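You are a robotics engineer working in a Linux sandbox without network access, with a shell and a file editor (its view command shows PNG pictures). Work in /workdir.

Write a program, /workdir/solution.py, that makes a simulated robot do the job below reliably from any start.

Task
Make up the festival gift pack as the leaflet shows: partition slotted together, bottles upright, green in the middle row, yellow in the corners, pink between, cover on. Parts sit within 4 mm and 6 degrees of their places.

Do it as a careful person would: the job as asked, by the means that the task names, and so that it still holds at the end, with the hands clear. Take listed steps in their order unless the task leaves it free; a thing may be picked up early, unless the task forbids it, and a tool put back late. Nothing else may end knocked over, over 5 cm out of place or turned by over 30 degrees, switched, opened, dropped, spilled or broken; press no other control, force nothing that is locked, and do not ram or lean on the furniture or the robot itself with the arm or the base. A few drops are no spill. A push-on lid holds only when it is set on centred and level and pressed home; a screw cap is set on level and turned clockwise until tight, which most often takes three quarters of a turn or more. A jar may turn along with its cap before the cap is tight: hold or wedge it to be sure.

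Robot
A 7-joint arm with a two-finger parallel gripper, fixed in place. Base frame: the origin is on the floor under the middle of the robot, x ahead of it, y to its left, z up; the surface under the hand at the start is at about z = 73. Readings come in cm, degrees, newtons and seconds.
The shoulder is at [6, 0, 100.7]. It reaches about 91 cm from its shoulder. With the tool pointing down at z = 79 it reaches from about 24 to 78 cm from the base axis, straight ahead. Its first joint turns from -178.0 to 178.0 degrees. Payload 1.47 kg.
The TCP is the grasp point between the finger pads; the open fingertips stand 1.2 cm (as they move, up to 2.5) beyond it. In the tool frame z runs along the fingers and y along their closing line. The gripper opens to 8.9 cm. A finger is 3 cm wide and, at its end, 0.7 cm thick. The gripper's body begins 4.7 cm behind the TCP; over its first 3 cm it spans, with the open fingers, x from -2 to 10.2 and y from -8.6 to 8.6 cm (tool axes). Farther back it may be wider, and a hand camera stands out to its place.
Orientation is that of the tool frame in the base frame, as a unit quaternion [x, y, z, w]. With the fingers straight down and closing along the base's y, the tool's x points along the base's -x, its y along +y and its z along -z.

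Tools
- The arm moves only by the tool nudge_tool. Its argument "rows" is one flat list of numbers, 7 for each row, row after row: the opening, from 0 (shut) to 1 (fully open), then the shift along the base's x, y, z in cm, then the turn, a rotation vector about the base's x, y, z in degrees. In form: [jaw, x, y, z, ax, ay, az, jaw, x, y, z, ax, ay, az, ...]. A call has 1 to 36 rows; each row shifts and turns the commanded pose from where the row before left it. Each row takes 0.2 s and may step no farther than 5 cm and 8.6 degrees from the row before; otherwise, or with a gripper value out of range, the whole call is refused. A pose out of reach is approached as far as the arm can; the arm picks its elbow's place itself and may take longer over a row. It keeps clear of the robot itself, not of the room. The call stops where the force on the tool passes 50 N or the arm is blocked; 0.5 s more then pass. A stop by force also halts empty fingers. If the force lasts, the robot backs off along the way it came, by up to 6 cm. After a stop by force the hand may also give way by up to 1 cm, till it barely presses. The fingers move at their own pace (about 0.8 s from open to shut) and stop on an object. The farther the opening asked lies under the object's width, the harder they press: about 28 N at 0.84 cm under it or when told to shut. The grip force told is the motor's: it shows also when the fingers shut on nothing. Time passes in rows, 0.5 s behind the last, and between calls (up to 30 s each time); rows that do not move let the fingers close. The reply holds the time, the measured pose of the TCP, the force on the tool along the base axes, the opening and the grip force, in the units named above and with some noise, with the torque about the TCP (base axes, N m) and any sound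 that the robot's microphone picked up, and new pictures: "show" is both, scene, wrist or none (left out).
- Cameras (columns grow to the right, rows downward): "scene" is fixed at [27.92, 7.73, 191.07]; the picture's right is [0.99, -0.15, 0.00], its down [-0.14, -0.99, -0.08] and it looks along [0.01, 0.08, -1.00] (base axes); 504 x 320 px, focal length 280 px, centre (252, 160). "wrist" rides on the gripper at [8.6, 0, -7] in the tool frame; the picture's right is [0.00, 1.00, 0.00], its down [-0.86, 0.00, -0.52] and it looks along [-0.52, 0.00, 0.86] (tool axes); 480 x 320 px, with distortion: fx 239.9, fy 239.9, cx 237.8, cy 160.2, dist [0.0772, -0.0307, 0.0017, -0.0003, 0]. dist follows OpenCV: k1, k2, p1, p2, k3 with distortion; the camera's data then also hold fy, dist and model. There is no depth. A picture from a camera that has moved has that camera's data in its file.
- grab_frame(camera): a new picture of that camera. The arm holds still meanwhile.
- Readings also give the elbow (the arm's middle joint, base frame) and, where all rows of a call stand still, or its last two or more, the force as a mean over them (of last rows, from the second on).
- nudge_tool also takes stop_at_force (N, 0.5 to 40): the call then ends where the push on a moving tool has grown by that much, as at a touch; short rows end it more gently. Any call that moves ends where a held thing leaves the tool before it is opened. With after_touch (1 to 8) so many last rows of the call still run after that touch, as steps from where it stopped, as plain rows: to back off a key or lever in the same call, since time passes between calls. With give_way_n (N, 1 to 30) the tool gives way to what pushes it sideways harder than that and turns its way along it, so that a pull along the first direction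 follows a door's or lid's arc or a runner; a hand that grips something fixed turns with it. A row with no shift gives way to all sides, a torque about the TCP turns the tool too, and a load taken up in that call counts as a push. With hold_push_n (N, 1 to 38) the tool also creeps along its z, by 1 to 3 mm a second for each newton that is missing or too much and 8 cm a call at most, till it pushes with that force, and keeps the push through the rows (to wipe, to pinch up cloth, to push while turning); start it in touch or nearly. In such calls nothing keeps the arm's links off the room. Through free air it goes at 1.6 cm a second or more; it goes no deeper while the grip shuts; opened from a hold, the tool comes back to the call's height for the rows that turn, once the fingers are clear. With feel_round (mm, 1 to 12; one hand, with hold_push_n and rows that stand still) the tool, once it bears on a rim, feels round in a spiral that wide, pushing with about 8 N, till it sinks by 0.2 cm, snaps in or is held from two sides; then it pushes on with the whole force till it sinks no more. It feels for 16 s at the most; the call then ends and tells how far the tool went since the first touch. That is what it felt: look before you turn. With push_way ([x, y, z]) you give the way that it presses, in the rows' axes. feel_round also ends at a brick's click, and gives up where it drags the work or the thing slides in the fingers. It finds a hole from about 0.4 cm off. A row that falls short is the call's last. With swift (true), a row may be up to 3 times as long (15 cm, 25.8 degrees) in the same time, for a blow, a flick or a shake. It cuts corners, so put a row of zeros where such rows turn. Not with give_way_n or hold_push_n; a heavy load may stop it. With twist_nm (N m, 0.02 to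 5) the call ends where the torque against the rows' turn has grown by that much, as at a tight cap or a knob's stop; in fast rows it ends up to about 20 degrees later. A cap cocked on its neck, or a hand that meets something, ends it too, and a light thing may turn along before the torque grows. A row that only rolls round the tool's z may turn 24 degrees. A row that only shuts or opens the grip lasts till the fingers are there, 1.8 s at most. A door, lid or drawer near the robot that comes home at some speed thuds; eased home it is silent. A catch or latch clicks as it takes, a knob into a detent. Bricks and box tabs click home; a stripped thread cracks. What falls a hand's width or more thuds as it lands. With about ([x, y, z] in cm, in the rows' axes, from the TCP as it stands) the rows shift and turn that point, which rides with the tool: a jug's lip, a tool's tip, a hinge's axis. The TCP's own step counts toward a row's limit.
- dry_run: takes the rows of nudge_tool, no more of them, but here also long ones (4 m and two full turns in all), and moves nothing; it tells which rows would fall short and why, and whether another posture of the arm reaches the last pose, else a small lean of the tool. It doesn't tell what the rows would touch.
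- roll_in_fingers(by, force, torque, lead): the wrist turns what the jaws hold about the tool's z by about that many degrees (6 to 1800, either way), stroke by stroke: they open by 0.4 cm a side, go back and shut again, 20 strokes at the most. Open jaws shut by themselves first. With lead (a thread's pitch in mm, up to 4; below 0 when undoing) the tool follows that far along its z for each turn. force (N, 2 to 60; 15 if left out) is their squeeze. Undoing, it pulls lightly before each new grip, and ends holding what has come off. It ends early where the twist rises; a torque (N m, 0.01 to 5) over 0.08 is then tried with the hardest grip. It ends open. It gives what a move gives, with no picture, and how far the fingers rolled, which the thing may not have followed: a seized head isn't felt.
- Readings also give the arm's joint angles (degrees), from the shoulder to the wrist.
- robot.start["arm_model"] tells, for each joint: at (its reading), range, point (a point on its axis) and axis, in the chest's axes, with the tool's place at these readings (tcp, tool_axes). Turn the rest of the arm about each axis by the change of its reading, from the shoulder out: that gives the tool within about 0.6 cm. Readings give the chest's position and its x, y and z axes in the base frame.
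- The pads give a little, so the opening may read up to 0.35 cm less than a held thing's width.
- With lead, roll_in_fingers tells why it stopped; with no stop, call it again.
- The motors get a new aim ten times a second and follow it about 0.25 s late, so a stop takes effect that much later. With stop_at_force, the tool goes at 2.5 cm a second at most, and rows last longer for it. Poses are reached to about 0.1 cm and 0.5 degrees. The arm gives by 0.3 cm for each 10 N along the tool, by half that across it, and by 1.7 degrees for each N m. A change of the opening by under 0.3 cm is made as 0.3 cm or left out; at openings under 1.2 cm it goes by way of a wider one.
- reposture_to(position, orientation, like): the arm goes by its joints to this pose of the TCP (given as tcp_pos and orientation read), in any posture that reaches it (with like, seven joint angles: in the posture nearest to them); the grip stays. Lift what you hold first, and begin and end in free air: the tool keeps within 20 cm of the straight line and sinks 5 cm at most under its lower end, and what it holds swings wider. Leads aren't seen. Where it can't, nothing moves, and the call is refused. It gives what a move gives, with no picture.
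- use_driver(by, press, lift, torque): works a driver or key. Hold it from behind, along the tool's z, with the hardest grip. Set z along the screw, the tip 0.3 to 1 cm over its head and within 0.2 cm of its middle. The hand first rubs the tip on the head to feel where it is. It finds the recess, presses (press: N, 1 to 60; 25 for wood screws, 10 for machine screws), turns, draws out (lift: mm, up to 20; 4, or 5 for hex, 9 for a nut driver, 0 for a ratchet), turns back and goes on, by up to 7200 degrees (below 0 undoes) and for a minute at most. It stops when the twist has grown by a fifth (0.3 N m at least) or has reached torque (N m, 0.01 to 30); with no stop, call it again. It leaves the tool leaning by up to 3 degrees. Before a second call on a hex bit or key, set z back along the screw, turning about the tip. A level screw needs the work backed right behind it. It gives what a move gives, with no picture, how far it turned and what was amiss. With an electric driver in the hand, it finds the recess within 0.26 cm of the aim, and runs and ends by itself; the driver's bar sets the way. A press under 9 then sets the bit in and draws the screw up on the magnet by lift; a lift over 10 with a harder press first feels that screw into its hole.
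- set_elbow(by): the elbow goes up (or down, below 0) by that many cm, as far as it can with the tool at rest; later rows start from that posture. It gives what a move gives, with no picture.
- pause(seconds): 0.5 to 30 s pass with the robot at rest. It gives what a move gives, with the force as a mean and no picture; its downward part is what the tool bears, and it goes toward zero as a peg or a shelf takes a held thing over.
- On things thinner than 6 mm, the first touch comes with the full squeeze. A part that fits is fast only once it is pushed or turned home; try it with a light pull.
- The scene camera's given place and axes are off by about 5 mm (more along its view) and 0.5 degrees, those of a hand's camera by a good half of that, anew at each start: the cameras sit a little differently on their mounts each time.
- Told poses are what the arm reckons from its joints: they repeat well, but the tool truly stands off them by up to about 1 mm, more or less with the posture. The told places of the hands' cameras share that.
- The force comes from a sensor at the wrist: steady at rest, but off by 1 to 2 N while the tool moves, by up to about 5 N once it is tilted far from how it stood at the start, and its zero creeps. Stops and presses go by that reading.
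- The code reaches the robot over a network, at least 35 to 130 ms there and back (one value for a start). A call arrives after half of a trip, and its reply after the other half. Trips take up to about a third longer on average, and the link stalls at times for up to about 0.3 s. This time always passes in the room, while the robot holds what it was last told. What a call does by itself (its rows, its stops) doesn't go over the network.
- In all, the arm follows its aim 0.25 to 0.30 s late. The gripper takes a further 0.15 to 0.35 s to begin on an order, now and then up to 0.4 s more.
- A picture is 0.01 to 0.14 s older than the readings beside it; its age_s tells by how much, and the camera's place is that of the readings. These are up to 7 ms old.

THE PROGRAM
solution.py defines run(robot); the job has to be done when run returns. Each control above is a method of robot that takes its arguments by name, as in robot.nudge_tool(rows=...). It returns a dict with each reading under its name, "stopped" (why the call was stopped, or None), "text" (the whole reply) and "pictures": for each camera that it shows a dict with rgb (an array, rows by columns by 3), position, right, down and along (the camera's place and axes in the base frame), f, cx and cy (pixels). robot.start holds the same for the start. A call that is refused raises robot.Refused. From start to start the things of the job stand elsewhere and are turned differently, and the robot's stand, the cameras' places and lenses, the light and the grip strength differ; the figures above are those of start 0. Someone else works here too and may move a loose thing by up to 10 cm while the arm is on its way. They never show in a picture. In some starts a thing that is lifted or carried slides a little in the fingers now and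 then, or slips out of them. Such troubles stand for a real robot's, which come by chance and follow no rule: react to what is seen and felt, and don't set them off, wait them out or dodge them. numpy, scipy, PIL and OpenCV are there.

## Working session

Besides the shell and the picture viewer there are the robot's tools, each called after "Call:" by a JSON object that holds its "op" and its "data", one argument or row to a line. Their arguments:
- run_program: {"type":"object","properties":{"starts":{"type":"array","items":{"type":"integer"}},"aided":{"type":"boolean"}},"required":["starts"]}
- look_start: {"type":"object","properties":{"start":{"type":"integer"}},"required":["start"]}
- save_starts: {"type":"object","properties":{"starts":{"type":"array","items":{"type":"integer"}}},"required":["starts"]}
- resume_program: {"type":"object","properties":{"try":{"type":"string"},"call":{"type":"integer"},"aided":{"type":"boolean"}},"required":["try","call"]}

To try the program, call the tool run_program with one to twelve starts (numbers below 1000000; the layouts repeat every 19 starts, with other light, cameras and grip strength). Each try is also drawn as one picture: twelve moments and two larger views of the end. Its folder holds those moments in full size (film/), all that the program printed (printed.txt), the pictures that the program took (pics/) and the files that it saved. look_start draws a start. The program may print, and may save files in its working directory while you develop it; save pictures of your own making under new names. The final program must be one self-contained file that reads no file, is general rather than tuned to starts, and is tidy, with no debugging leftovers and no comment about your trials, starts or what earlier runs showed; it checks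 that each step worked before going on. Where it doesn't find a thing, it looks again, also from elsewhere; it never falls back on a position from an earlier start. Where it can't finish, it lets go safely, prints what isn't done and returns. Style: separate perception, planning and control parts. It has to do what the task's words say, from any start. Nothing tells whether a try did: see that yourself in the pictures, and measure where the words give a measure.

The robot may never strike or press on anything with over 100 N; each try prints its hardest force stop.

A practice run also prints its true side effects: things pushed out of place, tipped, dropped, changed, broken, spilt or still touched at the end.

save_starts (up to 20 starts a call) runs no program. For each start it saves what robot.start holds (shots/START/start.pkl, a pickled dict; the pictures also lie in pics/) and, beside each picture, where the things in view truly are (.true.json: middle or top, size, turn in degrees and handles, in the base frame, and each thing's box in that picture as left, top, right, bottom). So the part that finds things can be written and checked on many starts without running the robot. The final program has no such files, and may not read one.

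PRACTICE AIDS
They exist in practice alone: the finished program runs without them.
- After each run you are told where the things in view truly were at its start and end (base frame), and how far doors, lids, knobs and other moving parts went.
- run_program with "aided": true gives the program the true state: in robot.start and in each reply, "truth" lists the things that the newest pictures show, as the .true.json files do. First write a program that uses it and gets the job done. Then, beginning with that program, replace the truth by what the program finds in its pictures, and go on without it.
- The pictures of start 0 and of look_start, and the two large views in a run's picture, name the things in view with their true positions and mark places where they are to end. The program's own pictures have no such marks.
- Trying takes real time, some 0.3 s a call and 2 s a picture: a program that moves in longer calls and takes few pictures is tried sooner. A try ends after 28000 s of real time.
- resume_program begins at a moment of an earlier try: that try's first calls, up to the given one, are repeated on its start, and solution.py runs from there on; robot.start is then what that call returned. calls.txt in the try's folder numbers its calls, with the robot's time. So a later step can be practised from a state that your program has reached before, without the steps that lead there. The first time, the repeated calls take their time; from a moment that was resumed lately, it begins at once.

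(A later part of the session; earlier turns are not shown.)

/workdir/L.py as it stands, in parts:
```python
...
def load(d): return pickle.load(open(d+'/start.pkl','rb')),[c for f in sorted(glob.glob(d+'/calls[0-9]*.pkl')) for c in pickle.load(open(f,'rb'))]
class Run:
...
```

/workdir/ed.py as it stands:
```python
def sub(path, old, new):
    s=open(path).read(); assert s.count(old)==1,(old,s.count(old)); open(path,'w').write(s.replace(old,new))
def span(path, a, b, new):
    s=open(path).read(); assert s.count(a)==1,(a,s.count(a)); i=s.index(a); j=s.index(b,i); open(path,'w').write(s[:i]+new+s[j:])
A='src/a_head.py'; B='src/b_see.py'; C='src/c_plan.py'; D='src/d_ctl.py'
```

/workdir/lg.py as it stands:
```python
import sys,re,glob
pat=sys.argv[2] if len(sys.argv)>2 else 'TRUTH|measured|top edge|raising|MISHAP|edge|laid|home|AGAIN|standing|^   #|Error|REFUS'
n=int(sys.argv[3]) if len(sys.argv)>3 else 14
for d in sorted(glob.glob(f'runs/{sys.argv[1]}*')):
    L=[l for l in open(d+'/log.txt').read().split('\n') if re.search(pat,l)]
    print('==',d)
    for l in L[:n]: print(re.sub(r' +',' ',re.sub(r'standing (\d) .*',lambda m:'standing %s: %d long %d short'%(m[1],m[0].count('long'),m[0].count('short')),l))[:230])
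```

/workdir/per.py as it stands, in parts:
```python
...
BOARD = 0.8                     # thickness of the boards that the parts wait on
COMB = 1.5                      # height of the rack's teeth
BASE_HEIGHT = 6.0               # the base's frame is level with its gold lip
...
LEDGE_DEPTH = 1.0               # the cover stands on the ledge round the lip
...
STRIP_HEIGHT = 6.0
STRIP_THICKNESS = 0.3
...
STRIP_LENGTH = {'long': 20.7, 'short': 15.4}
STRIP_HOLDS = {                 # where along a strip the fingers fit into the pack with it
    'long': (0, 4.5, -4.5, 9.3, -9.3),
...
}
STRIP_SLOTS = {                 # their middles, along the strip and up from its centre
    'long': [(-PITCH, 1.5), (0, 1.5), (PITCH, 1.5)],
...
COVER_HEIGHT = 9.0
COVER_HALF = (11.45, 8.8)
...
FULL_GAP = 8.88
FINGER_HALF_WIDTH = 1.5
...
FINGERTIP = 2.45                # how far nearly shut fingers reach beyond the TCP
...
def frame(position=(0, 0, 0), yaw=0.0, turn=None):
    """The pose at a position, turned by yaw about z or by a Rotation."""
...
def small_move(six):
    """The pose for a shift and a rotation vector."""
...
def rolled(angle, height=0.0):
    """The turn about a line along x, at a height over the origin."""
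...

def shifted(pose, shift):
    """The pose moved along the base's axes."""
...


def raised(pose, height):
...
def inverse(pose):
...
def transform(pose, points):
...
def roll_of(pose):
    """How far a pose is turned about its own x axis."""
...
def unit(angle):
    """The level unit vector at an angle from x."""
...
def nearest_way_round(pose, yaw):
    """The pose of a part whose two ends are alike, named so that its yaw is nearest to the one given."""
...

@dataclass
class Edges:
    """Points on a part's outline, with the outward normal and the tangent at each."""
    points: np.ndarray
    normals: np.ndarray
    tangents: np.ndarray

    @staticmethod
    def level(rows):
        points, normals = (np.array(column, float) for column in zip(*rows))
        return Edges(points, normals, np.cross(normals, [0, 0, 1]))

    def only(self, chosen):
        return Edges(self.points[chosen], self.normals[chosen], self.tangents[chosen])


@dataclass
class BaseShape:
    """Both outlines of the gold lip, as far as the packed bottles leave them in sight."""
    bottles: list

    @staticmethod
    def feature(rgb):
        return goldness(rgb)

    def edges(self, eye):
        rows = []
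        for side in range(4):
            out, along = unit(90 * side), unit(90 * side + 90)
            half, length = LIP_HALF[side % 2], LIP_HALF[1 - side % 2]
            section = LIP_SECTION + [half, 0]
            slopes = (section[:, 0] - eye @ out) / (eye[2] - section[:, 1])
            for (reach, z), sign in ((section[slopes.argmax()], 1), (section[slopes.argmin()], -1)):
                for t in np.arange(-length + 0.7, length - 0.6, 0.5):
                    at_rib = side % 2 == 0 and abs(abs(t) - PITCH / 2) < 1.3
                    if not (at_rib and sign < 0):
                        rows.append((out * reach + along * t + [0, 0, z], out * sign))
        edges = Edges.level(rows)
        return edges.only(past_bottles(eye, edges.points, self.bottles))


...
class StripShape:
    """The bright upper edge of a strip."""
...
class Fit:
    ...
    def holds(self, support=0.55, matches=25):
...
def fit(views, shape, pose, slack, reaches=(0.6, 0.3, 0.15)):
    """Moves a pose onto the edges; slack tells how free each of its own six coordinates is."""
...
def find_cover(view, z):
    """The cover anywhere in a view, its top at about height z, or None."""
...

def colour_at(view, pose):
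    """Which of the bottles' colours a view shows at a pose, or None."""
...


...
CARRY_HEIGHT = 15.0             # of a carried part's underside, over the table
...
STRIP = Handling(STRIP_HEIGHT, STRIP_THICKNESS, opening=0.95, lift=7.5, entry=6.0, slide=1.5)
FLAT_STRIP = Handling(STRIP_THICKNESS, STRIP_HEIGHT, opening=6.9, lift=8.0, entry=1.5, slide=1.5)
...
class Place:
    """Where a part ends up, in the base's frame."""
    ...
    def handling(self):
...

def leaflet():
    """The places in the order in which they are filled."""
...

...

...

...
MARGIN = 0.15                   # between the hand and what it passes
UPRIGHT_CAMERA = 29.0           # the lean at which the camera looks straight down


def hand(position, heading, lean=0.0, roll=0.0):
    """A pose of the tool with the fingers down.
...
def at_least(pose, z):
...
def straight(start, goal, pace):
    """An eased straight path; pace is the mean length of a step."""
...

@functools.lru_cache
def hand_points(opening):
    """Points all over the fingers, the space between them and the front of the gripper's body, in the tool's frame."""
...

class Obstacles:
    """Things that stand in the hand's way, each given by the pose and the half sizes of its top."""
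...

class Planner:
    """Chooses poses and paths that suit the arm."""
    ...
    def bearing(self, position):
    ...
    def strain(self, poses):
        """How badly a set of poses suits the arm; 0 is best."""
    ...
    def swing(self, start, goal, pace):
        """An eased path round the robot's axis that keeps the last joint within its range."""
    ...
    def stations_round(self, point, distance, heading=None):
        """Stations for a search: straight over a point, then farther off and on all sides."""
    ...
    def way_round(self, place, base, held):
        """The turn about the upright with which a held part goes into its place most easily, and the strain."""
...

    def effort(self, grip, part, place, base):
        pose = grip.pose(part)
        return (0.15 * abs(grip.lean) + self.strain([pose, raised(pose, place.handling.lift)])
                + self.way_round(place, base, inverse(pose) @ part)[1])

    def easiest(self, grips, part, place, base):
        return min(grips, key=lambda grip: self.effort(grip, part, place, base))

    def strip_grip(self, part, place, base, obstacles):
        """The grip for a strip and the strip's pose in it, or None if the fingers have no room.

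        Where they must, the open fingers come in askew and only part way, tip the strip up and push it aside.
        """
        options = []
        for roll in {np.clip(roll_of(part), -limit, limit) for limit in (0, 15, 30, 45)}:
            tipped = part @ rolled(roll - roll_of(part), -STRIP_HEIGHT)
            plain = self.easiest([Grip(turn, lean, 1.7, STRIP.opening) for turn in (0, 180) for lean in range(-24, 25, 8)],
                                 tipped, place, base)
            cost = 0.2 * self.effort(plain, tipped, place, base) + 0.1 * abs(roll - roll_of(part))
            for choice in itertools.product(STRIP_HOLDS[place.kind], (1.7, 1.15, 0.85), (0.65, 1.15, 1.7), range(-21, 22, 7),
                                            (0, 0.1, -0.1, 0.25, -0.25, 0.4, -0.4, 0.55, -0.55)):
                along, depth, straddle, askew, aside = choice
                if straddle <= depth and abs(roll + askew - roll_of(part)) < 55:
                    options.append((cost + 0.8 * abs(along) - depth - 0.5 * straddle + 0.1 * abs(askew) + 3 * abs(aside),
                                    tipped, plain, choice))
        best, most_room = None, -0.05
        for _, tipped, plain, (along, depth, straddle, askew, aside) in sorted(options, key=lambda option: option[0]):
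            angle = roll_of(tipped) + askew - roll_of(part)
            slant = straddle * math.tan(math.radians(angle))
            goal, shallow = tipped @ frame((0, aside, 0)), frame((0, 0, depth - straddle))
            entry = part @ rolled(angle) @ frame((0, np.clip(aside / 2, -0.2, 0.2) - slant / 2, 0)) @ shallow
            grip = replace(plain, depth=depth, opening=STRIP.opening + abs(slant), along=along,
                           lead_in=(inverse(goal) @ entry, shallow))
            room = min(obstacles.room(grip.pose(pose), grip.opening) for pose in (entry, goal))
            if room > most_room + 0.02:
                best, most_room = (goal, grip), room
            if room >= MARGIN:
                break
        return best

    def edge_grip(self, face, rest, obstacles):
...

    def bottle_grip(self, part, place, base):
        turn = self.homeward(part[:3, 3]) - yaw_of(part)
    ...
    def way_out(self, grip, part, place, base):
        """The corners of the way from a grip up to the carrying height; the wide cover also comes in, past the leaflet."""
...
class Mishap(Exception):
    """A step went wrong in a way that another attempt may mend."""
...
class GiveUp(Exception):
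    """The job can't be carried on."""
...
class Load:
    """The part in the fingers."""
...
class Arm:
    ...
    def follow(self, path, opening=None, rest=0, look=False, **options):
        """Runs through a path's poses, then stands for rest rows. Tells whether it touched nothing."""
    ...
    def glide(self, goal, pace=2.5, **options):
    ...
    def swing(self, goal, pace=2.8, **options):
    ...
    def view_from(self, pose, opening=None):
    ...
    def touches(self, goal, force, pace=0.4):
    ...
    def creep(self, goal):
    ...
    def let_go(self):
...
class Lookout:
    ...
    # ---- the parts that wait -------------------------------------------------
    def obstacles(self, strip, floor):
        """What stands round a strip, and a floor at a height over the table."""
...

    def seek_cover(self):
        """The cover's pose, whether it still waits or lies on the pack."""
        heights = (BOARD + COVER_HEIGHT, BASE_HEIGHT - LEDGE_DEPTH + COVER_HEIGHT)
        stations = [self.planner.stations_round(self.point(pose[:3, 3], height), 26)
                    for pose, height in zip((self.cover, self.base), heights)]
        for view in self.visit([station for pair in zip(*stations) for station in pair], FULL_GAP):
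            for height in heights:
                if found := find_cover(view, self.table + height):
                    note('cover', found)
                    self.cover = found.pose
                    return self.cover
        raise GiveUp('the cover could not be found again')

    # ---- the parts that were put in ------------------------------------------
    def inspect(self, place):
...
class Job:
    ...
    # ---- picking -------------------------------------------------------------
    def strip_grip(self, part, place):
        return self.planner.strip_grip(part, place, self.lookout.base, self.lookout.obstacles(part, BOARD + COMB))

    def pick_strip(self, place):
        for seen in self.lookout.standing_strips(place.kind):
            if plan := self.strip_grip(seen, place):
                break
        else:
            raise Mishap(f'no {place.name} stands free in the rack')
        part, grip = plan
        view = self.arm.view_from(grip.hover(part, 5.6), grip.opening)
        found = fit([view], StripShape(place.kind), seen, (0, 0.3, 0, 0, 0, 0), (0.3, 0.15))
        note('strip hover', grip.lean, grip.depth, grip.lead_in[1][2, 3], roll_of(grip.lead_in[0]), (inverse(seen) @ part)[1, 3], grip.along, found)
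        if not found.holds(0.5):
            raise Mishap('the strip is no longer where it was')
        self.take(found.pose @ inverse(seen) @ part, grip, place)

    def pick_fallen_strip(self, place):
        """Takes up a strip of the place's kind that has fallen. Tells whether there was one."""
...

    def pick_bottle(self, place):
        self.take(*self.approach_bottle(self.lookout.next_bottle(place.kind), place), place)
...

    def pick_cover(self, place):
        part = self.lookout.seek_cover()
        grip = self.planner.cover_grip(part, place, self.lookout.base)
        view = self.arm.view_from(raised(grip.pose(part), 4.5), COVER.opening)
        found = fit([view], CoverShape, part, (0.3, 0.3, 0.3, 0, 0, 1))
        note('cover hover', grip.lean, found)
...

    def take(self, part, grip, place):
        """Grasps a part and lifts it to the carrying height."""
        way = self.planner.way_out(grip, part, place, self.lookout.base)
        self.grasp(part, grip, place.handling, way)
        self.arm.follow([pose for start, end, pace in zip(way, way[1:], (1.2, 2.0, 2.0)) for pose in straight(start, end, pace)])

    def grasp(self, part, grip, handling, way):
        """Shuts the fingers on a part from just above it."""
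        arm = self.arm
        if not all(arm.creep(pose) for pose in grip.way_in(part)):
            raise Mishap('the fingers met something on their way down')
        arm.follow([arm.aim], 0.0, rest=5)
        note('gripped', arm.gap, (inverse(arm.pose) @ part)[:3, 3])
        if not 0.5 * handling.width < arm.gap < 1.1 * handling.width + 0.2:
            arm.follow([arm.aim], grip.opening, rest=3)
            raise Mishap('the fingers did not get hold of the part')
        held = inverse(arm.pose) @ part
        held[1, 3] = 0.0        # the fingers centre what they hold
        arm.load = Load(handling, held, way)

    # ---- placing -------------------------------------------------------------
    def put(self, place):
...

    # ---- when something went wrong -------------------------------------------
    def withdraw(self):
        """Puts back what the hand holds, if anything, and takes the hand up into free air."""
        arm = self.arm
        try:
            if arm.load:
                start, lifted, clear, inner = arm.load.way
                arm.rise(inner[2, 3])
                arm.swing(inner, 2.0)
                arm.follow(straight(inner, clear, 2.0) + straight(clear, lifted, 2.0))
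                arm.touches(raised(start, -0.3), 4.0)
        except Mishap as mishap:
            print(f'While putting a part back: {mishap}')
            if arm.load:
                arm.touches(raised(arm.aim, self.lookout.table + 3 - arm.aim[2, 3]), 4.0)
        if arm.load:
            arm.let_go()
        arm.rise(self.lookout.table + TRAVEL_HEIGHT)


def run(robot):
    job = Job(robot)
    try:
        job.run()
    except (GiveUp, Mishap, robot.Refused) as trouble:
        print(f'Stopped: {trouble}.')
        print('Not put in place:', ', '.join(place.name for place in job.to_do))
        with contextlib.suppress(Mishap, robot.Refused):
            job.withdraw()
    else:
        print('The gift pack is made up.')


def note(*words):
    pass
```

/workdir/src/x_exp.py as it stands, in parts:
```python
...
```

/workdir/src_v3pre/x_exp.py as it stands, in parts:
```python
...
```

```bash
cd /workdir && python lg.py 025_start[47] "DROPPED|TRUTH|measured|raising|edge|laid|gripped|MISHAP|AGAIN|home" 30 | cut -c1-200; python lg.py 025_start6 "TRUTH|measured" 4 | cut -c1-200; cat show.py; cat L.py
```

```text
== runs/025_start4
#25 gripped 0.27 [ 0.03 -0.03 0.78]
#28 DROPPED 9 (22.83 46.85 94.97)
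#28 MISHAP the part slipped out of the fingers
#36 TRUTH ((long (30.40 39.80 76.80) -106.00 104))
#58 measured 0.77 -103.92 [30.33 39.76 76.7 ] <[33.17 39.11 76. ] yaw 33.7 tilt 76.4> [[33.19 39.08 76.13] yaw 34.9 tilt 76.4 sup 0.51 n 257 sd [0. 0.02 0.01 0. 0.07 0.16]]
#63 edge touch False -8 -4 [ 0.26 -0.04 1.17] (0.04 -0.05 -0.03) [-0.3 -0.4 0.5]
#64 edges 6.00 [-0.21 -0.49 0.75]
#67 laid [0.08 0.03 0.68]
#68 raising <[11.64 57.92 87.38] yaw 132.7 tilt 45.0> -45.00 lean 0 depth 1.70 0.55 askew -0.00 along 0 2.10
#75 gripped 0.00 [ 0.08 -0.09 0.83]
#76 MISHAP the fingers did not get hold of the part
#84 TRUTH ((long (13.60 59.60 82.90) 133.00 90))
#99 measured 0.87 89.23 [13.59 59.51 82.85] <[11.41 57.45 82.89] yaw -53.4 tilt 89.2> [[11.45 57.49 83.07] yaw -42.8 tilt 89.2 sup 0.50 n 264 sd [0. 0.02 0.01 0. 0.05 0.18]]
#99 raising <[12.69 58.65 87.05] yaw -46.8 tilt 45.0> 45.00 lean 0 depth 1.70 1.05 askew 21.00 along 0 1.23
#105 gripped 0.00 [ 0.14 -0.1 0.68]
#106 MISHAP the fingers did not get hold of the part
#114 TRUTH ((long (14.60 60.40 82.90) 133.00 90))
#141 measured 0.84 -89.27 [14.6 60.32 82.83] <[12.4 58.28 82.87] yaw 145.8 tilt 89.3> [[12.42 58.3 83.17] yaw 143.7 tilt 89.3 sup 0.45 n 246 sd [0. 0.02 0.01 0. 0.05 0.2 ]]
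== runs/025_start7
#25 gripped 0.27 [-0.01 -0.03 0.8 ]
#28 DROPPED 4 (26.78 51.91 94.89)
#28 MISHAP the part slipped out of the fingers
#36 TRUTH ((long (20.40 51.90 77.50) -63.00 35))
#52 measured 0.58 -33.64 [20.36 51.96 77.42] <[21.89 52.63 79.91] yaw -61.5 tilt 33.7> [[21.88 52.62 79.96] yaw -61.6 tilt 33.7 sup 0.77 n 377 sd [0. 0.01 0.01 0. 0.1 0.07]]
#59 measured 0.34 -34.20 [18.15 56.87 77.86] <[19.73 57.47 80.33] yaw -63.0 tilt 34.3> [[19.62 57.43 79.94] yaw -64.0 tilt 34.2 sup 0.44 n 209 sd [0. 0.01 0.02 0. 0.15 0.1 ]]
#66 measured 0.35 34.02 [18.15 56.86 77.98] <[19.74 57.4 80.46] yaw 117.7 tilt 34.2> [[19.58 57.34 80.35] yaw 118.6 tilt 34.1 sup 0.56 n 258 sd [0. 0.01 0.02 0. 0.15 0.1 ]]
#66 raising <[17.9 56.45 81.19] yaw 117.2 tilt 15.4> 15.00 lean 0 depth 1.70 1.05 askew -0.00 along 9.30 1.17
#71 MISHAP the fingers met something on their way down
#79 TRUTH ((long (20.40 51.80 77.50) -63.00 36))
#95 measured 0.59 34.60 [20.43 51.89 77.37] <[22.03 52.51 79.83] yaw 120.0 tilt 34.8> [[22.03 52.51 79.9 ] yaw 119.7 tilt 34.8 sup 0.83 n 396 sd [0. 0.01 0.01 0. 0.09 0.07]]
#95 raising <[20.4 51.63 80.76] yaw 118.1 tilt 15.5> 15.00 lean 0 depth 1.70 0.00 askew 0.00 along -4.50 1.56
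#102 gripped 0.27 [ 4.42 -0.05 0.86]
#113 home True [0.29 0.26 0.9 ]
#127 gripped 0.27 [-0.01 -0.02 1.39]
#130 DROPPED 4 (28.30 53.05 95.47)
#130 MISHAP the part slipped out of the fingers
#138 TRUTH ((long (27.20 55.50 82.90) -59.00 90))
#158 measured 0.72 -86.33 [27.15 55.58 82.77] <[29.72 57.11 82.96] yaw -62.6 tilt 86.3> [[29.72 57.11 83.09] yaw -50.4 tilt 86.3 sup 0.49 n 256 sd [0. 0.03 0.01 0. 0.05 0.33]]
#158 raising <[27.14 55.6 87.77] yaw -59.5 tilt 30.0> -30.00 lean 24 depth 1.70 0.00 askew -7.00 along 9.30 2.93
#164 gripped 0.00 [9.23 0.01 4.61]
#165 MISHAP the fingers did not get hold of the part
#173 TRUTH ((long (26.70 55.30 82.90) -67.00 90))
#193 measured 0.70 91.68 [26.68 55.31 82.82] <[29.45 56.46 82.73] yaw -70.8 tilt 88.3> [[29.38 56.43 83.1 ] yaw -66.1 tilt 88.3 sup 0.48 n 249 sd [0. 0.03 0.01 0. 0.07 0.26]]
#193 raising <[27.83 55.78 87.15] yaw 112.5 tilt 45.0> 45.00 lean 24 depth 1.70 0.00 askew 0.00 along -9.30 2.75
#199 gripped 0.00 [9.21 0.03 4.75]
#200 MISHAP the fingers did not get hold of the part
#208 TRUTH ((long (25.90 54.90 82.90) -73.00 90))
#228 measured 0.70 90.45 [25.87 55.01 82.8 ] <[28.74 55.89 82.78] yaw -72.9 tilt 89.6> [[28.72 55.89 83.05] yaw -63.4 tilt 89.6 sup 0.49 n 252 sd [0. 0.02 0.01 0. 0.06 0.2 ]]
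#228 raising <[27.06 55.38 87.07] yaw 107.0 tilt 45.0> 45.00 lean 16 depth 1.70 0.00 askew -0.00 along -9.30 2.68
== runs/025_start6
#35 TRUTH ()
#84 TRUTH ((long (26.80 51.80 73.10) -129.00 90))
#107 measured 0.66 -84.93 [26.8 51.8 72.86] <[24.46 53.66 73.12] yaw 53.3 tilt 84.9> [[24.47 53.65 73.39] yaw 58.3 tilt 84.9 sup 0.39 n 192 sd [0. 0.02 0.01 0. 0.07 0.2 ]]
import sys
from L import *
R=Run(sys.argv[1]); ks=[]
for a in sys.argv[2].split(','):
    if '-' in a: x,y=map(int,a.split('-')); ks+=[k for k in R.pics if x<=k<=y]
    else: ks.append(int(a))
ims=[]
for k in ks:
    im=np.ascontiguousarray(np.clip(R.view(k).rgb*320,0,255).astype(np.uint8)); cv2.putText(im,str(k),(4,20),0,.7,(255,0,0),2); ims.append(im)
sheet(ims,'v/a.png',int(sys.argv[3]) if len(sys.argv)>3 else 4,float(sys.argv[4]) if len(sys.argv)>4 else .8)
import pickle,re,numpy as np,cv2
import per as P
from per import *
from dbg import overlay
from sheet import sheet
np.set_printoptions(suppress=True,linewidth=200,precision=2)
import glob
def load(d): return pickle.load(open(d+'/start.pkl','rb')),[c for f in sorted(glob.glob(d+'/calls[0-9]*.pkl')) for c in pickle.load(open(f,'rb'))]
class Run:
    def __init__(s,name):
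        s.d='/workdir/runs/'+name; s.start,s.calls=load(s.d); s.log=open(s.d+'/log.txt').read().split('\n')
        s.cam=Camera(s.start); s.pics=[k+1 for k,c in enumerate(s.calls) if 'wrist' in c[2].get('pictures',{})]
        s.cam.balance([s.view(k).raw for k in s.pics[:3]])
        for l in s.log:
            if 'calibrated' in l: s.cam.correction=np.array(re.search(r'\[(.*?)\]',l).group(1).split(),float)
    def r(s,k): return s.calls[k-1][2]
    def view(s,k): return View(s.cam,s.r(k))
    def at(s,word): return [int(l.split()[0][1:]) for l in s.log if l.startswith('#') and (l.split(' ',1)[1]+' ').startswith(word+' ')]
    def truth(s,k,name=''): return [t for t in s.r(k).get('truth',[]) if name in t['name']]
```

```bash
cd /workdir && python - <<'E'
from L import *
R=Run('025_start0')
for k in range(52,80):
    r=R.r(k); print(k,R.calls[k-1][0][:6],r['tcp_pos'],r['finger_gap'],r['wrist_force'],(r['stopped'] or '')[:20],[ (t['centre'],t['yaw'],t['tilt']) for t in r.get('truth',[]) if 'long' in t['name'] and (t['centre'][2]>77)] if k in R.pics else '')
print([k for k in R.pics if 45<k<100])
E
python show.py 025_start0 47,49,60,79 2 1.0
```

```text
52 nudge_ [23.79, 42.54, 98.03] 8.88 [-0.3, -0.1, -2.8]  
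53 repost [23.22, 49.14, 97.99] 8.88 [-0.1, -0.9, -1.0]  
54 nudge_ [23.2, 49.15, 89.21] 2.08 [0.1, -0.5, -0.9]  
55 nudge_ [20.8, 47.9, 79.56] 2.08 [-0.1, -0.6, -0.8]  
56 nudge_ [19.38, 45.83, 81.26] 2.08 [0.1, -0.8, -1.1]  
57 nudge_ [19.43, 45.85, 81.24] 2.08 [0.4, -0.7, -1.1]  
58 nudge_ [19.41, 45.91, 81.43] 0.52 [-0.2, -0.3, 2.1]  
59 nudge_ [19.39, 45.76, 94.17] 0.32 [-0.2, -0.6, -1.1]  
60 nudge_ [27.31, 30.81, 94.78] 0.32 [-0.1, 0.4, -0.4]  [([28.5, 34.4, 90.5], -110.0, 11)]
61 nudge_ [27.33, 30.91, 94.99] 0.32 [-0.1, 0.3, -0.2]  
62 nudge_ [27.28, 30.92, 88.37] 0.32 [-0.3, 0.3, -0.1]  
63 nudge_ [27.3, 30.99, 86.24] 0.28 [0.0, 0.9, -0.3] stopped in row 9: th 
64 nudge_ [27.32, 30.96, 86.22] 0.28 [0.5, 2.9, 0.9]  
65 nudge_ [27.33, 31.05, 85.99] 0.28 [-0.1, 0.4, -0.2]  
66 nudge_ [27.4, 31.13, 85.25] 0.28 [0.1, 1.0, 0.3] stopped in row 5: th 
67 nudge_ [27.29, 31.15, 85.24] 0.28 [1.3, 2.8, 0.9]  
68 nudge_ [27.4, 31.18, 85.17] 0.28 [-0.3, 1.5, 3.2]  
69 nudge_ [27.39, 31.19, 85.17] 0.28 [0.0, 1.3, 2.6]  
70 nudge_ [27.39, 31.21, 84.91] 0.28 [-0.2, 0.4, -0.1]  
71 nudge_ [27.43, 31.27, 84.42] 0.28 [-0.3, 0.1, 0.7] stopped in row 4: th 
72 nudge_ [27.43, 31.27, 84.42] 0.28 [-0.7, -0.8, 2.8]  
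73 nudge_ [27.44, 31.27, 84.41] 0.28 [0.1, 2.8, 1.9]  
74 nudge_ [27.42, 31.27, 84.4] 0.28 [0.3, -0.8, 4.8]  
75 nudge_ [27.43, 31.27, 84.4] 0.28 [-0.5, 0.3, 3.2]  
76 nudge_ [27.44, 31.27, 84.4] 0.28 [-0.2, 0.5, 3.1]  
77 nudge_ [27.44, 31.26, 84.39] 0.28 [-0.3, 0.3, 3.1]  
78 nudge_ [27.44, 31.26, 84.39] 0.28 [-0.3, 0.2, 2.9]  
79 nudge_ [27.37, 31.26, 94.71] 0.28 [-0.2, 0.3, -0.3]  
[47, 48, 49, 50, 51, 60, 80, 96]Traceback (most recent call last):
  File "/workdir/show.py", line 9, in <module>
    im=np.ascontiguousarray(np.clip(R.view(k).rgb*320,0,255).astype(np.uint8)); cv2.putText(im,str(k),(4,20),0,.7,(255,0,0),2); ims.append(im)
                                    ~~~~~~^^^
  File "/workdir/L.py", line 17, in view
    def view(s,k): return View(s.cam,s.r(k))
                          ~~~~^^^^^^^^^^^^^^
  File "/workdir/per.py", line 238, in __init__
    picture = reply['pictures']['wrist']
              ~~~~~~~~~~~~~~~~~^^^^^^^^^
KeyError: 'wrist'
```

View /workdir/v/a.png

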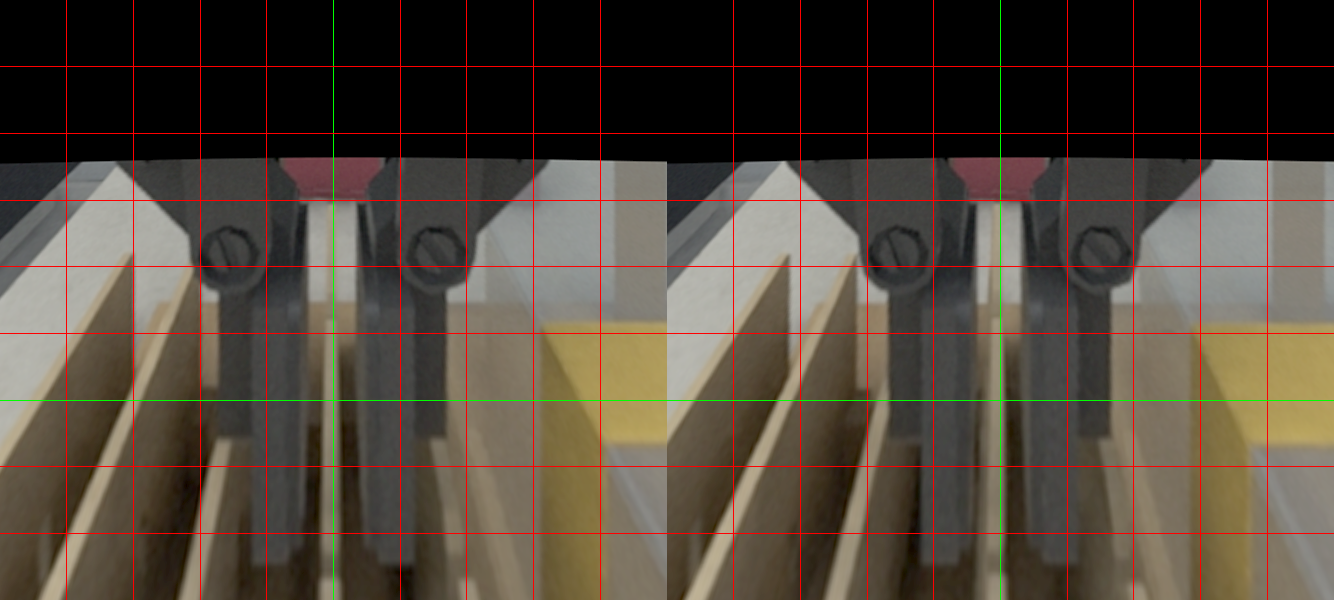

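```bash
cd /workdir && rm -rf src_v3a && cp -r src src_v3a && python - <<'E'
from ed import *
span(A,"STRIP_HOLDS = {","STRIP_SLOTS","")
sub(C,'''def leaflet():''','''STANDING_ON_COVER = frame((0, COVER_HALF[1] - 2.0, STRIP_HEIGHT))       # poses of a strip, in the cover's frame
JUTTING_FROM_COVER = frame((0, COVER_HALF[1] + 2.2, STRIP_THICKNESS / 2)) @ rolled(-90)


def leaflet():''')
span(C,'class Obstacles:','class Planner:','''@dataclass
class Grip:
    """How the hand takes a part from above."""
    turn: float                 # the hand's heading in the part's frame
    lean: float
    depth: float                # of the middle of the fingertips, under the part's top
    opening: float
    along: float = 0.0          # from the part's middle
    aside: float = 0.0
    askew: float = 0.0          # the hand's roll about the part's x axis
    lead_in: tuple = ()         # the grips by way of which the open fingers come in

    def pose(self, part):
        tips = hand((self.along, self.aside, -self.depth), self.turn, self.lean)
        return part @ rolled(self.askew) @ tips @ frame((0, 0, -FINGERTIP))

    def way_in(self, part):
        return [grip.pose(part) for grip in (*self.lead_in, self)]

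    def hover(self, part, height):
        """The pose from which the fingers set out."""
        first = (*self.lead_in, self)[0]
        return replace(first, depth=first.depth - height).pose(part)

    def held(self, part, tool):
        """The part's pose in the tool's frame, once the fingers have centred it and turned it their way."""
        held = inverse(tool) @ part @ rolled(self.askew)
        held[1, 3] = 0.0
        return held

    def skewed(self, askew):
        """The grip with the hand rolled about a strip's upper edge, and opened so far that the strip still fits."""
        slant = (self.depth + FINGER_HALF_WIDTH * abs(math.sin(math.radians(self.lean)))) * math.tan(math.radians(askew))
        return replace(self, askew=askew, aside=self.aside - slant / 2, opening=self.opening + abs(slant))


class Obstacles:
    """Things that stand in the hand's way, each given by the pose and the half sizes of its top."""

    def __init__(self, blocks):
        self.inverses = inverse(np.array([pose for pose, _ in blocks]))
        self.halves = np.array([half for _, half in blocks])

    def room(self, pose, opening):
        """How far the hand keeps from them all."""
        poses = self.inverses @ pose
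        points = poses[:, :3, :3] @ hand_points(opening).T + poses[:, :3, 3:]
        return np.maximum((np.abs(points[:, :2]) - self.halves[..., None]).max(1), points[:, 2]).min()

    def choose(self, grips, part):
        """The first grip that leaves the hand room enough, else the one that leaves it most; None if all collide."""
        best, most = None, -0.03
        for grip in grips:
            if self.room(grip.pose(part), grip.opening) > most:
                poses = grip.way_in(part) + [grip.hover(part, height) for height in (1, 3, 6, 10)]
                room = min(self.room(pose, grip.opening) for pose in poses)
                if room > MARGIN:
                    return grip
                if room > most:
                    best, most = grip, room + 0.02
        return best


''')
span(C,'    def effort(self, grip','    def bottle_grip','''    def effort(self, grip, part, place, base):
        pose = grip.pose(part)
        return (0.15 * abs(grip.lean) + self.strain([pose, raised(pose, place.handling.lift)])
                + self.way_round(place, base, grip.held(part, pose))[1])

    def easiest(self, grips, part, place, base):
        return min(grips, key=lambda grip: self.effort(grip, part, place, base))

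    def strip_grip(self, part, place, base, turns=(0, 180)):
        return self.easiest([Grip(turn, lean, 1.7, STRIP.opening) for turn in turns for lean in LEANS], part, place, base)

    def rack_grips(self, part, place, base):
        """Grips for a strip in the rack, best first. In some the open fingers come in askew and push it aside."""
        plain, options = self.strip_grip(part, place, base), []
        for depth, straddle, askew, aside in itertools.product((1.7, 1.15, 0.85), (0.65, 1.15, 1.7), range(-21, 22, 7),
                                                               (0, 0.1, -0.1, 0.25, -0.25, 0.4, -0.4, 0.55, -0.55)):
            astride = replace(plain, depth=min(straddle, depth), aside=aside)
            entry = replace(astride, aside=np.clip(aside / 2, -0.2, 0.2)).skewed(askew)
            options.append((0.1 * abs(askew) + 3 * abs(aside) - depth - 0.5 * astride.depth,
                            replace(astride, depth=depth, opening=entry.opening, lead_in=(entry, astride))))
        return cheapest_first(options)

    def face_grips(self, part, kind, cover):
        """Grips over the upper edge of a fallen strip, best first."""
        options = []
        rolls = {np.clip(roll_of(part), -60, 60), *range(-60, 61, 10)}
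        for turn, lean, roll in itertools.product((0, 180), LEANS, rolls):
            plain, askew = Grip(turn, lean, 1.7, STRIP.opening), roll - roll_of(part)
            if abs(askew) < 45:
                cost = 0.2 * self.effort(plain.skewed(askew), part, Place(kind, STANDING_ON_COVER), cover) + 0.1 * abs(askew)
                options += [(cost + 0.2 * abs(along) - 2 * depth + 3 * abs(aside),
                             replace(plain, depth=depth, along=along, aside=aside).skewed(askew))
                            for along in holds_along(kind) for depth in (1.7, 1.15, 0.75) for aside in (0, 0.15, -0.15)]
        return cheapest_first(options)

    def edge_grips(self, face, kind, rest):
        """Grips across the width of a lying strip that is to be laid down at the pose rest, best first."""
        grips = [Grip(turn, lean, 0.3, FLAT_STRIP.opening, along)
                 for turn in (0, 180) for lean in LEANS for along in holds_along(kind)]
        return cheapest_first([(0.5 * abs(grip.lean) + abs(grip.along) + self.strain([grip.pose(face), grip.hover(rest, 8)]), grip)
                               for grip in grips])

''')
sub(C,'''UPRIGHT_CAMERA = 29.0           # the lean at which the camera looks straight down
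''','''UPRIGHT_CAMERA = 29.0           # the lean at which the camera looks straight down
LEANS = range(-24, 25, 8)       # with which a strip can be held
''')
sub(C,'''@functools.lru_cache
def hand_points''','''def cheapest_first(options):
    return [option for _, option in sorted(options, key=lambda pair: pair[0])]


def holds_along(kind):
    return np.linspace(-1, 1, 11) * (STRIP_LENGTH[kind] / 2 - 0.9)


@functools.lru_cache
def hand_points''')

span(D,'    def seek_cover(self):','    # ---- the parts that were put in','''    def seek_cover(self):
        """Measures the cover, whether it still waits or lies on the pack. Tells whether it could."""
        heights = (BOARD + COVER_HEIGHT, BASE_HEIGHT - LEDGE_DEPTH + COVER_HEIGHT)
        stations = [self.planner.stations_round(self.point(pose[:3, 3], height), 26)
                    for pose, height in zip((self.cover, self.base), heights)]
        for view in self.visit([station for pair in zip(*stations) for station in pair], FULL_GAP):
            for height in heights:
                if found := find_cover(view, self.table + height):
                    note('cover', found)
                    self.cover = nearest_way_round(found.pose, self.planner.bearing(found.pose[:3, 3]) + 90)
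                    return True
        return False

''')
span(D,'    def strip_grip(self, part, place):','    def pick_bottle','''    def pick_strip(self, place):
        lookout = self.lookout
        for part in lookout.standing_strips(place.kind):
            if grip := lookout.obstacles(part).choose(self.planner.rack_grips(part, place, lookout.base), part):
                break
        else:
            raise Mishap(f'no {place.name} stands free in the rack')
        view = self.arm.view_from(grip.hover(part, 5.6), grip.opening)
        found = fit([view], StripShape(place.kind), part, (0, 0.3, 0, 0, 0, 0), (0.3, 0.15))
        note('strip hover', grip.lean, grip.depth, grip.aside, grip.lead_in[0].depth, grip.lead_in[0].askew, found)
        if not found.holds(0.5):
            raise Mishap('the strip is no longer where it was')
        self.take(found.pose, grip, place)

''')
span(D,'    def pick_cover(self, place):','        grip = self.planner.cover_grip','''    def pick_cover(self, place):
        if not self.lookout.seek_cover():
            raise GiveUp('the cover could not be found again')
        part = self.lookout.cover
''')
span(D,'    def take(self, part, grip, place):','    # ---- placing','''    def take(self, part, grip, place):
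        """Grasps a part and lifts it to the carrying height."""
        way = self.planner.way_out(grip, part, place, self.lookout.base)
        self.grasp(part, grip, place.handling, way)
        self.arm.follow([pose for start, end, pace in zip(way, way[1:], (1.2, 2.0, 2.0)) for pose in straight(start, end, pace)])
        if self.arm.gap > 1.1 * place.handling.width + 0.2:
            raise Mishap('the part does not sit right in the fingers')

    def grasp(self, part, grip, handling, way):
        """Shuts the fingers on a part from just above it."""
        arm = self.arm
        if not all(arm.creep(pose) for pose in grip.way_in(part)):
            raise Mishap('the fingers met something on their way down')
        arm.follow([arm.aim], 0.0, rest=5)
        note('gripped', arm.gap, (inverse(arm.pose) @ part)[:3, 3])
        if arm.gap < handling.width / 2:
            arm.follow([arm.aim], grip.opening, rest=3)
            raise Mishap('the fingers did not get hold of the part')
        arm.load = Load(handling, grip.held(part, arm.pose), way)

''')
sub(D,'''    # ---- when something went wrong -------------------------------------------
''','''    # ---- when something went wrong -------------------------------------------
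    def pick_fallen_strip(self, place):
        """Takes up a strip of the place's kind that has fallen. Tells whether there was one."""
        lookout = self.lookout
        lookout.seek_cover()
        part = lookout.seek_fallen_strip(place.kind, sum(other.kind == place.kind for other in self.to_do))
        if part is None:
            return False
        grip = lookout.obstacles(part).choose(self.planner.face_grips(part, place.kind, lookout.cover), part)
        if grip is None and 45 < abs(roll_of(part)) < 135:
            part = self.lay_on_cover(part, place.kind)
            grip = lookout.obstacles(part).choose(self.planner.face_grips(part, place.kind, lookout.cover), part)
        if grip is None:
            raise GiveUp('a strip has fallen where the fingers cannot get round it')
        note('raising', part, roll_of(part), 'lean', grip.lean, 'depth', grip.depth, 'askew', grip.askew, 'along', grip.along, grip.opening)
        lookout.go_to(grip.hover(part, 10), grip.opening)
        self.take(part, grip, place)
        self.regrip(place, grip.turn)
        return True

    def lay_on_cover(self, part, kind):
        """Takes a lying strip by its edges and lays it where the fingers can get round it. Returns its new pose."""
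        arm, lookout = self.arm, self.lookout
        to_face = frame((0, 0, -STRIP_HEIGHT / 2)) @ rolled(-math.copysign(90, roll_of(part)))
        face, rest = part @ to_face, lookout.cover @ JUTTING_FROM_COVER @ frame(yaw=180 * (roll_of(part) > 0))
        grip = lookout.obstacles(part, floor=-5).choose(self.planner.edge_grips(face, kind, rest @ to_face), face)
        if grip is None:
            raise GiveUp('a strip has fallen where the fingers cannot get round it')
        lookout.go_to(grip.hover(face, 12), grip.opening)
        if not arm.creep(grip.hover(face, 1.1)):
            raise Mishap('the fingers met something on their way down')
        touched = arm.touches(grip.hover(face, -0.8), 3.0, 0.15)
        note('edge touch', touched, grip.lean, grip.along, (inverse(grip.pose(face)) @ arm.pose)[:3, 3], arm.reply['torque'], arm.force)
        start = arm.aim
        arm.follow([start], 0.0, rest=4)
        note('edges', arm.gap, arm.force)
        if abs(arm.gap - STRIP_HEIGHT) > 0.5:
            arm.follow([start], FLAT_STRIP.opening, rest=3)
            raise Mishap('the fingers did not get hold of the fallen strip')
        clear = at_least(start, lookout.table + CARRY_HEIGHT + 4)
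        arm.load = Load(FLAT_STRIP, grip.held(face, arm.pose), [start, clear, clear, clear])
        arm.glide(clear, 1.2)
        self.set_on_cover(rest @ to_face)
        return rest

    def set_on_cover(self, part):
        """Sets the load down on the cover, at a pose, and lets it go."""
        arm = self.arm
        seat = part @ inverse(arm.load.held)
        arm.swing(raised(seat, 5), 2.0, rest=2)
        if not arm.touches(raised(seat, -1.5), 4.0, 0.25):
            raise Mishap('the cover is no longer where it was')
        note('laid', (arm.pose - seat)[:3, 3])
        arm.let_go()

    def regrip(self, place, turn):
        """Stands the held strip on the cover, between the open fingers, and takes it anew by its middle."""
        arm, lookout = self.arm, self.lookout
        stand = Place(place.kind, STANDING_ON_COVER)
        part = lookout.cover @ stand.pose @ frame(yaw=self.planner.way_round(stand, lookout.cover, arm.load.held)[0])
        self.set_on_cover(part)
        self.take(part, self.planner.strip_grip(part, place, lookout.base, [turn]), place)
        view = arm.view_from(arm.aim)
        found = fit_along(view, place.kind, view.tool @ arm.load.held)
        note('regripped', found, (inverse(view.tool @ arm.load.held) @ found.pose)[:3, 3], [(transform(inverse(found.pose), t['centre']), t['tilt']) for t in arm.reply.get('truth', []) if 'strip' in t['name'] and t['centre'][2] > 85])
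        if found.holds():
            arm.load.held = inverse(view.tool) @ found.pose

''')
sub(D,'''    def obstacles(self, strip, floor):''','''    def obstacles(self, strip, floor=BOARD + COMB):''')
sub(B,'''def colour_at(view''','''def fit_along(view, kind, guess):
    """The best fit of a strip that may have slid along its length."""
    fits = [fit([view], StripShape(kind), guess @ frame((x, 0, 0)), (0.5, 0.1, 0, 0, 0, 0), (0.3, 0.15))
            for x in (0, 0.5, -0.5, 1, -1, 1.5, -1.5)]
    return max(fits, key=lambda found: round(found.support, 1))


def colour_at(view''')
E
grep -n "seek_cover\|ROLL\|rolled(" src/*.py | cut -c1-150
cat > t52.py <<'E'
from L import *
import time
R=Run('024_start8'); pl=Planner(R.start,R.cam)
cover=frame((61.3,47.9,82.8),78.3); n=unit(-11.7); base=frame((56.9,15.6,79),-16); cover=nearest_way_round(cover,pl.bearing(cover[:3,3])+90)
def at(gap,z,roll=0): return frame(cover[:3,3]-(8.8+gap)*n+[0,0,z-82.8],78.3)@rolled(roll)
for gap,roll,z,nb in ((2.0,0,79.8,[6.6]),(1.65,0,79.8,[6.6]),(4.3,0,79.8,[2,6.6]),(3.95,0,79.8,[2,6.6]),(4.65,0,79.8,[2,6.6]),(2.5,30,80.6,[2,6.6]),(6.2,-30,80.6,[2,6.6]),(0.15,20,81.2,[6.6]),(6.4,-52,79.0,[6.6,8.9]),(2,3,80.9,[6.6]),(2.2,-90,82.95,[2,6.6]),(14,-90,73.15,[2,6.6])):
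    t=time.time(); part=at(gap,z,roll)
    ob=Obstacles([(frame((0,0,75.3)),(99,99)),(cover,COVER_HALF)]+[(at(g,79.8),(10.35 if g<5 else 7.7,0.15)) for g in nb])
    g=ob.choose(pl.rack_grips(part,leaflet()[0],base) if roll==0 else pl.face_grips(part,'long',cover),part)
    print(gap,roll,g and ' '.join(f'{k} {v:.2f}' for k,v in vars(g).items() if k!='lead_in'),g and g.lead_in and (g.lead_in[0].depth,g.lead_in[0].askew),f'{time.time()-t:.1f}s')
E
./build.sh && python t52.py
```

```text
src/a_head.py:92:def rolled(angle, height=0.0):
src/c_plan.py:45:JUTTING_FROM_COVER = frame((0, COVER_HALF[1] + 2.2, STRIP_THICKNESS / 2)) @ rolled(-90)
src/c_plan.py:151:        return part @ rolled(self.askew) @ tips @ frame((0, 0, -FINGERTIP))
src/c_plan.py:163:        held = inverse(tool) @ part @ rolled(self.askew)
src/d_ctl.py:363:    def seek_cover(self):
src/d_ctl.py:432:        self.lookout.seek_cover()
src/d_ctl.py:500:        if not self.lookout.seek_cover():
src/d_ctl.py:583:        lookout.seek_cover()
src/d_ctl.py:602:        to_face = frame((0, 0, -STRIP_HEIGHT / 2)) @ rolled(-math.copysign(90, roll_of(part)))
src/x_exp.py:4:        L.survey(); L.calibrate(); L.seek_cover()
2.0 0 turn 180.00 lean 0.00 depth 1.15 opening 0.95 along 0.00 aside 0.10 askew 0.00 (1.15, 0) 0.0s
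1.65 0 turn 180.00 lean 0.00 depth 1.15 opening 1.20 along 0.00 aside 0.55 askew 0.00 (0.65, -21) 0.1s
4.3 0 turn 180.00 lean 0.00 depth 1.70 opening 0.95 along 0.00 aside 0.00 askew 0.00 (1.7, 0) 0.0s
3.95 0 turn 180.00 lean 0.00 depth 1.70 opening 0.95 along 0.00 aside 0.25 askew 0.00 (0.65, 0) 0.0s
4.65 0 turn 180.00 lean 0.00 depth 1.70 opening 0.95 along 0.00 aside -0.25 askew 0.00 (0.65, 0) 0.0s
2.5 30 turn 180.00 lean 16.00 depth 0.75 opening 1.93 along -9.45 aside 0.49 askew -40.00 () 1.2s
6.2 -30 turn 180.00 lean 16.00 depth 1.70 opening 0.95 along -9.45 aside 0.00 askew 0.00 () 0.1s
0.15 20 None None 1.2s
6.4 -52 turn 180.00 lean 16.00 depth 1.70 opening 0.95 along -9.45 aside 0.00 askew 0.00 () 0.1s
2 3 turn 180.00 lean 16.00 depth 1.70 opening 0.95 along 0.00 aside 0.15 askew 0.00 () 0.1s
2.2 -90 turn 180.00 lean 16.00 depth 1.15 opening 1.85 along 0.00 aside -0.45 askew 30.00 () 0.0s
14 -90 None None 0.3s
```

```bash
cd /workdir && python - <<'E'
from ed import *
span(A,'def rolled(angle','def shifted','''def rolled(angle):
    """The turn about x."""
    return small_move((0, 0, 0, angle, 0, 0))


''')
E
./build.sh drop 1 src/x_exp.py
```

```text
(no output)
```

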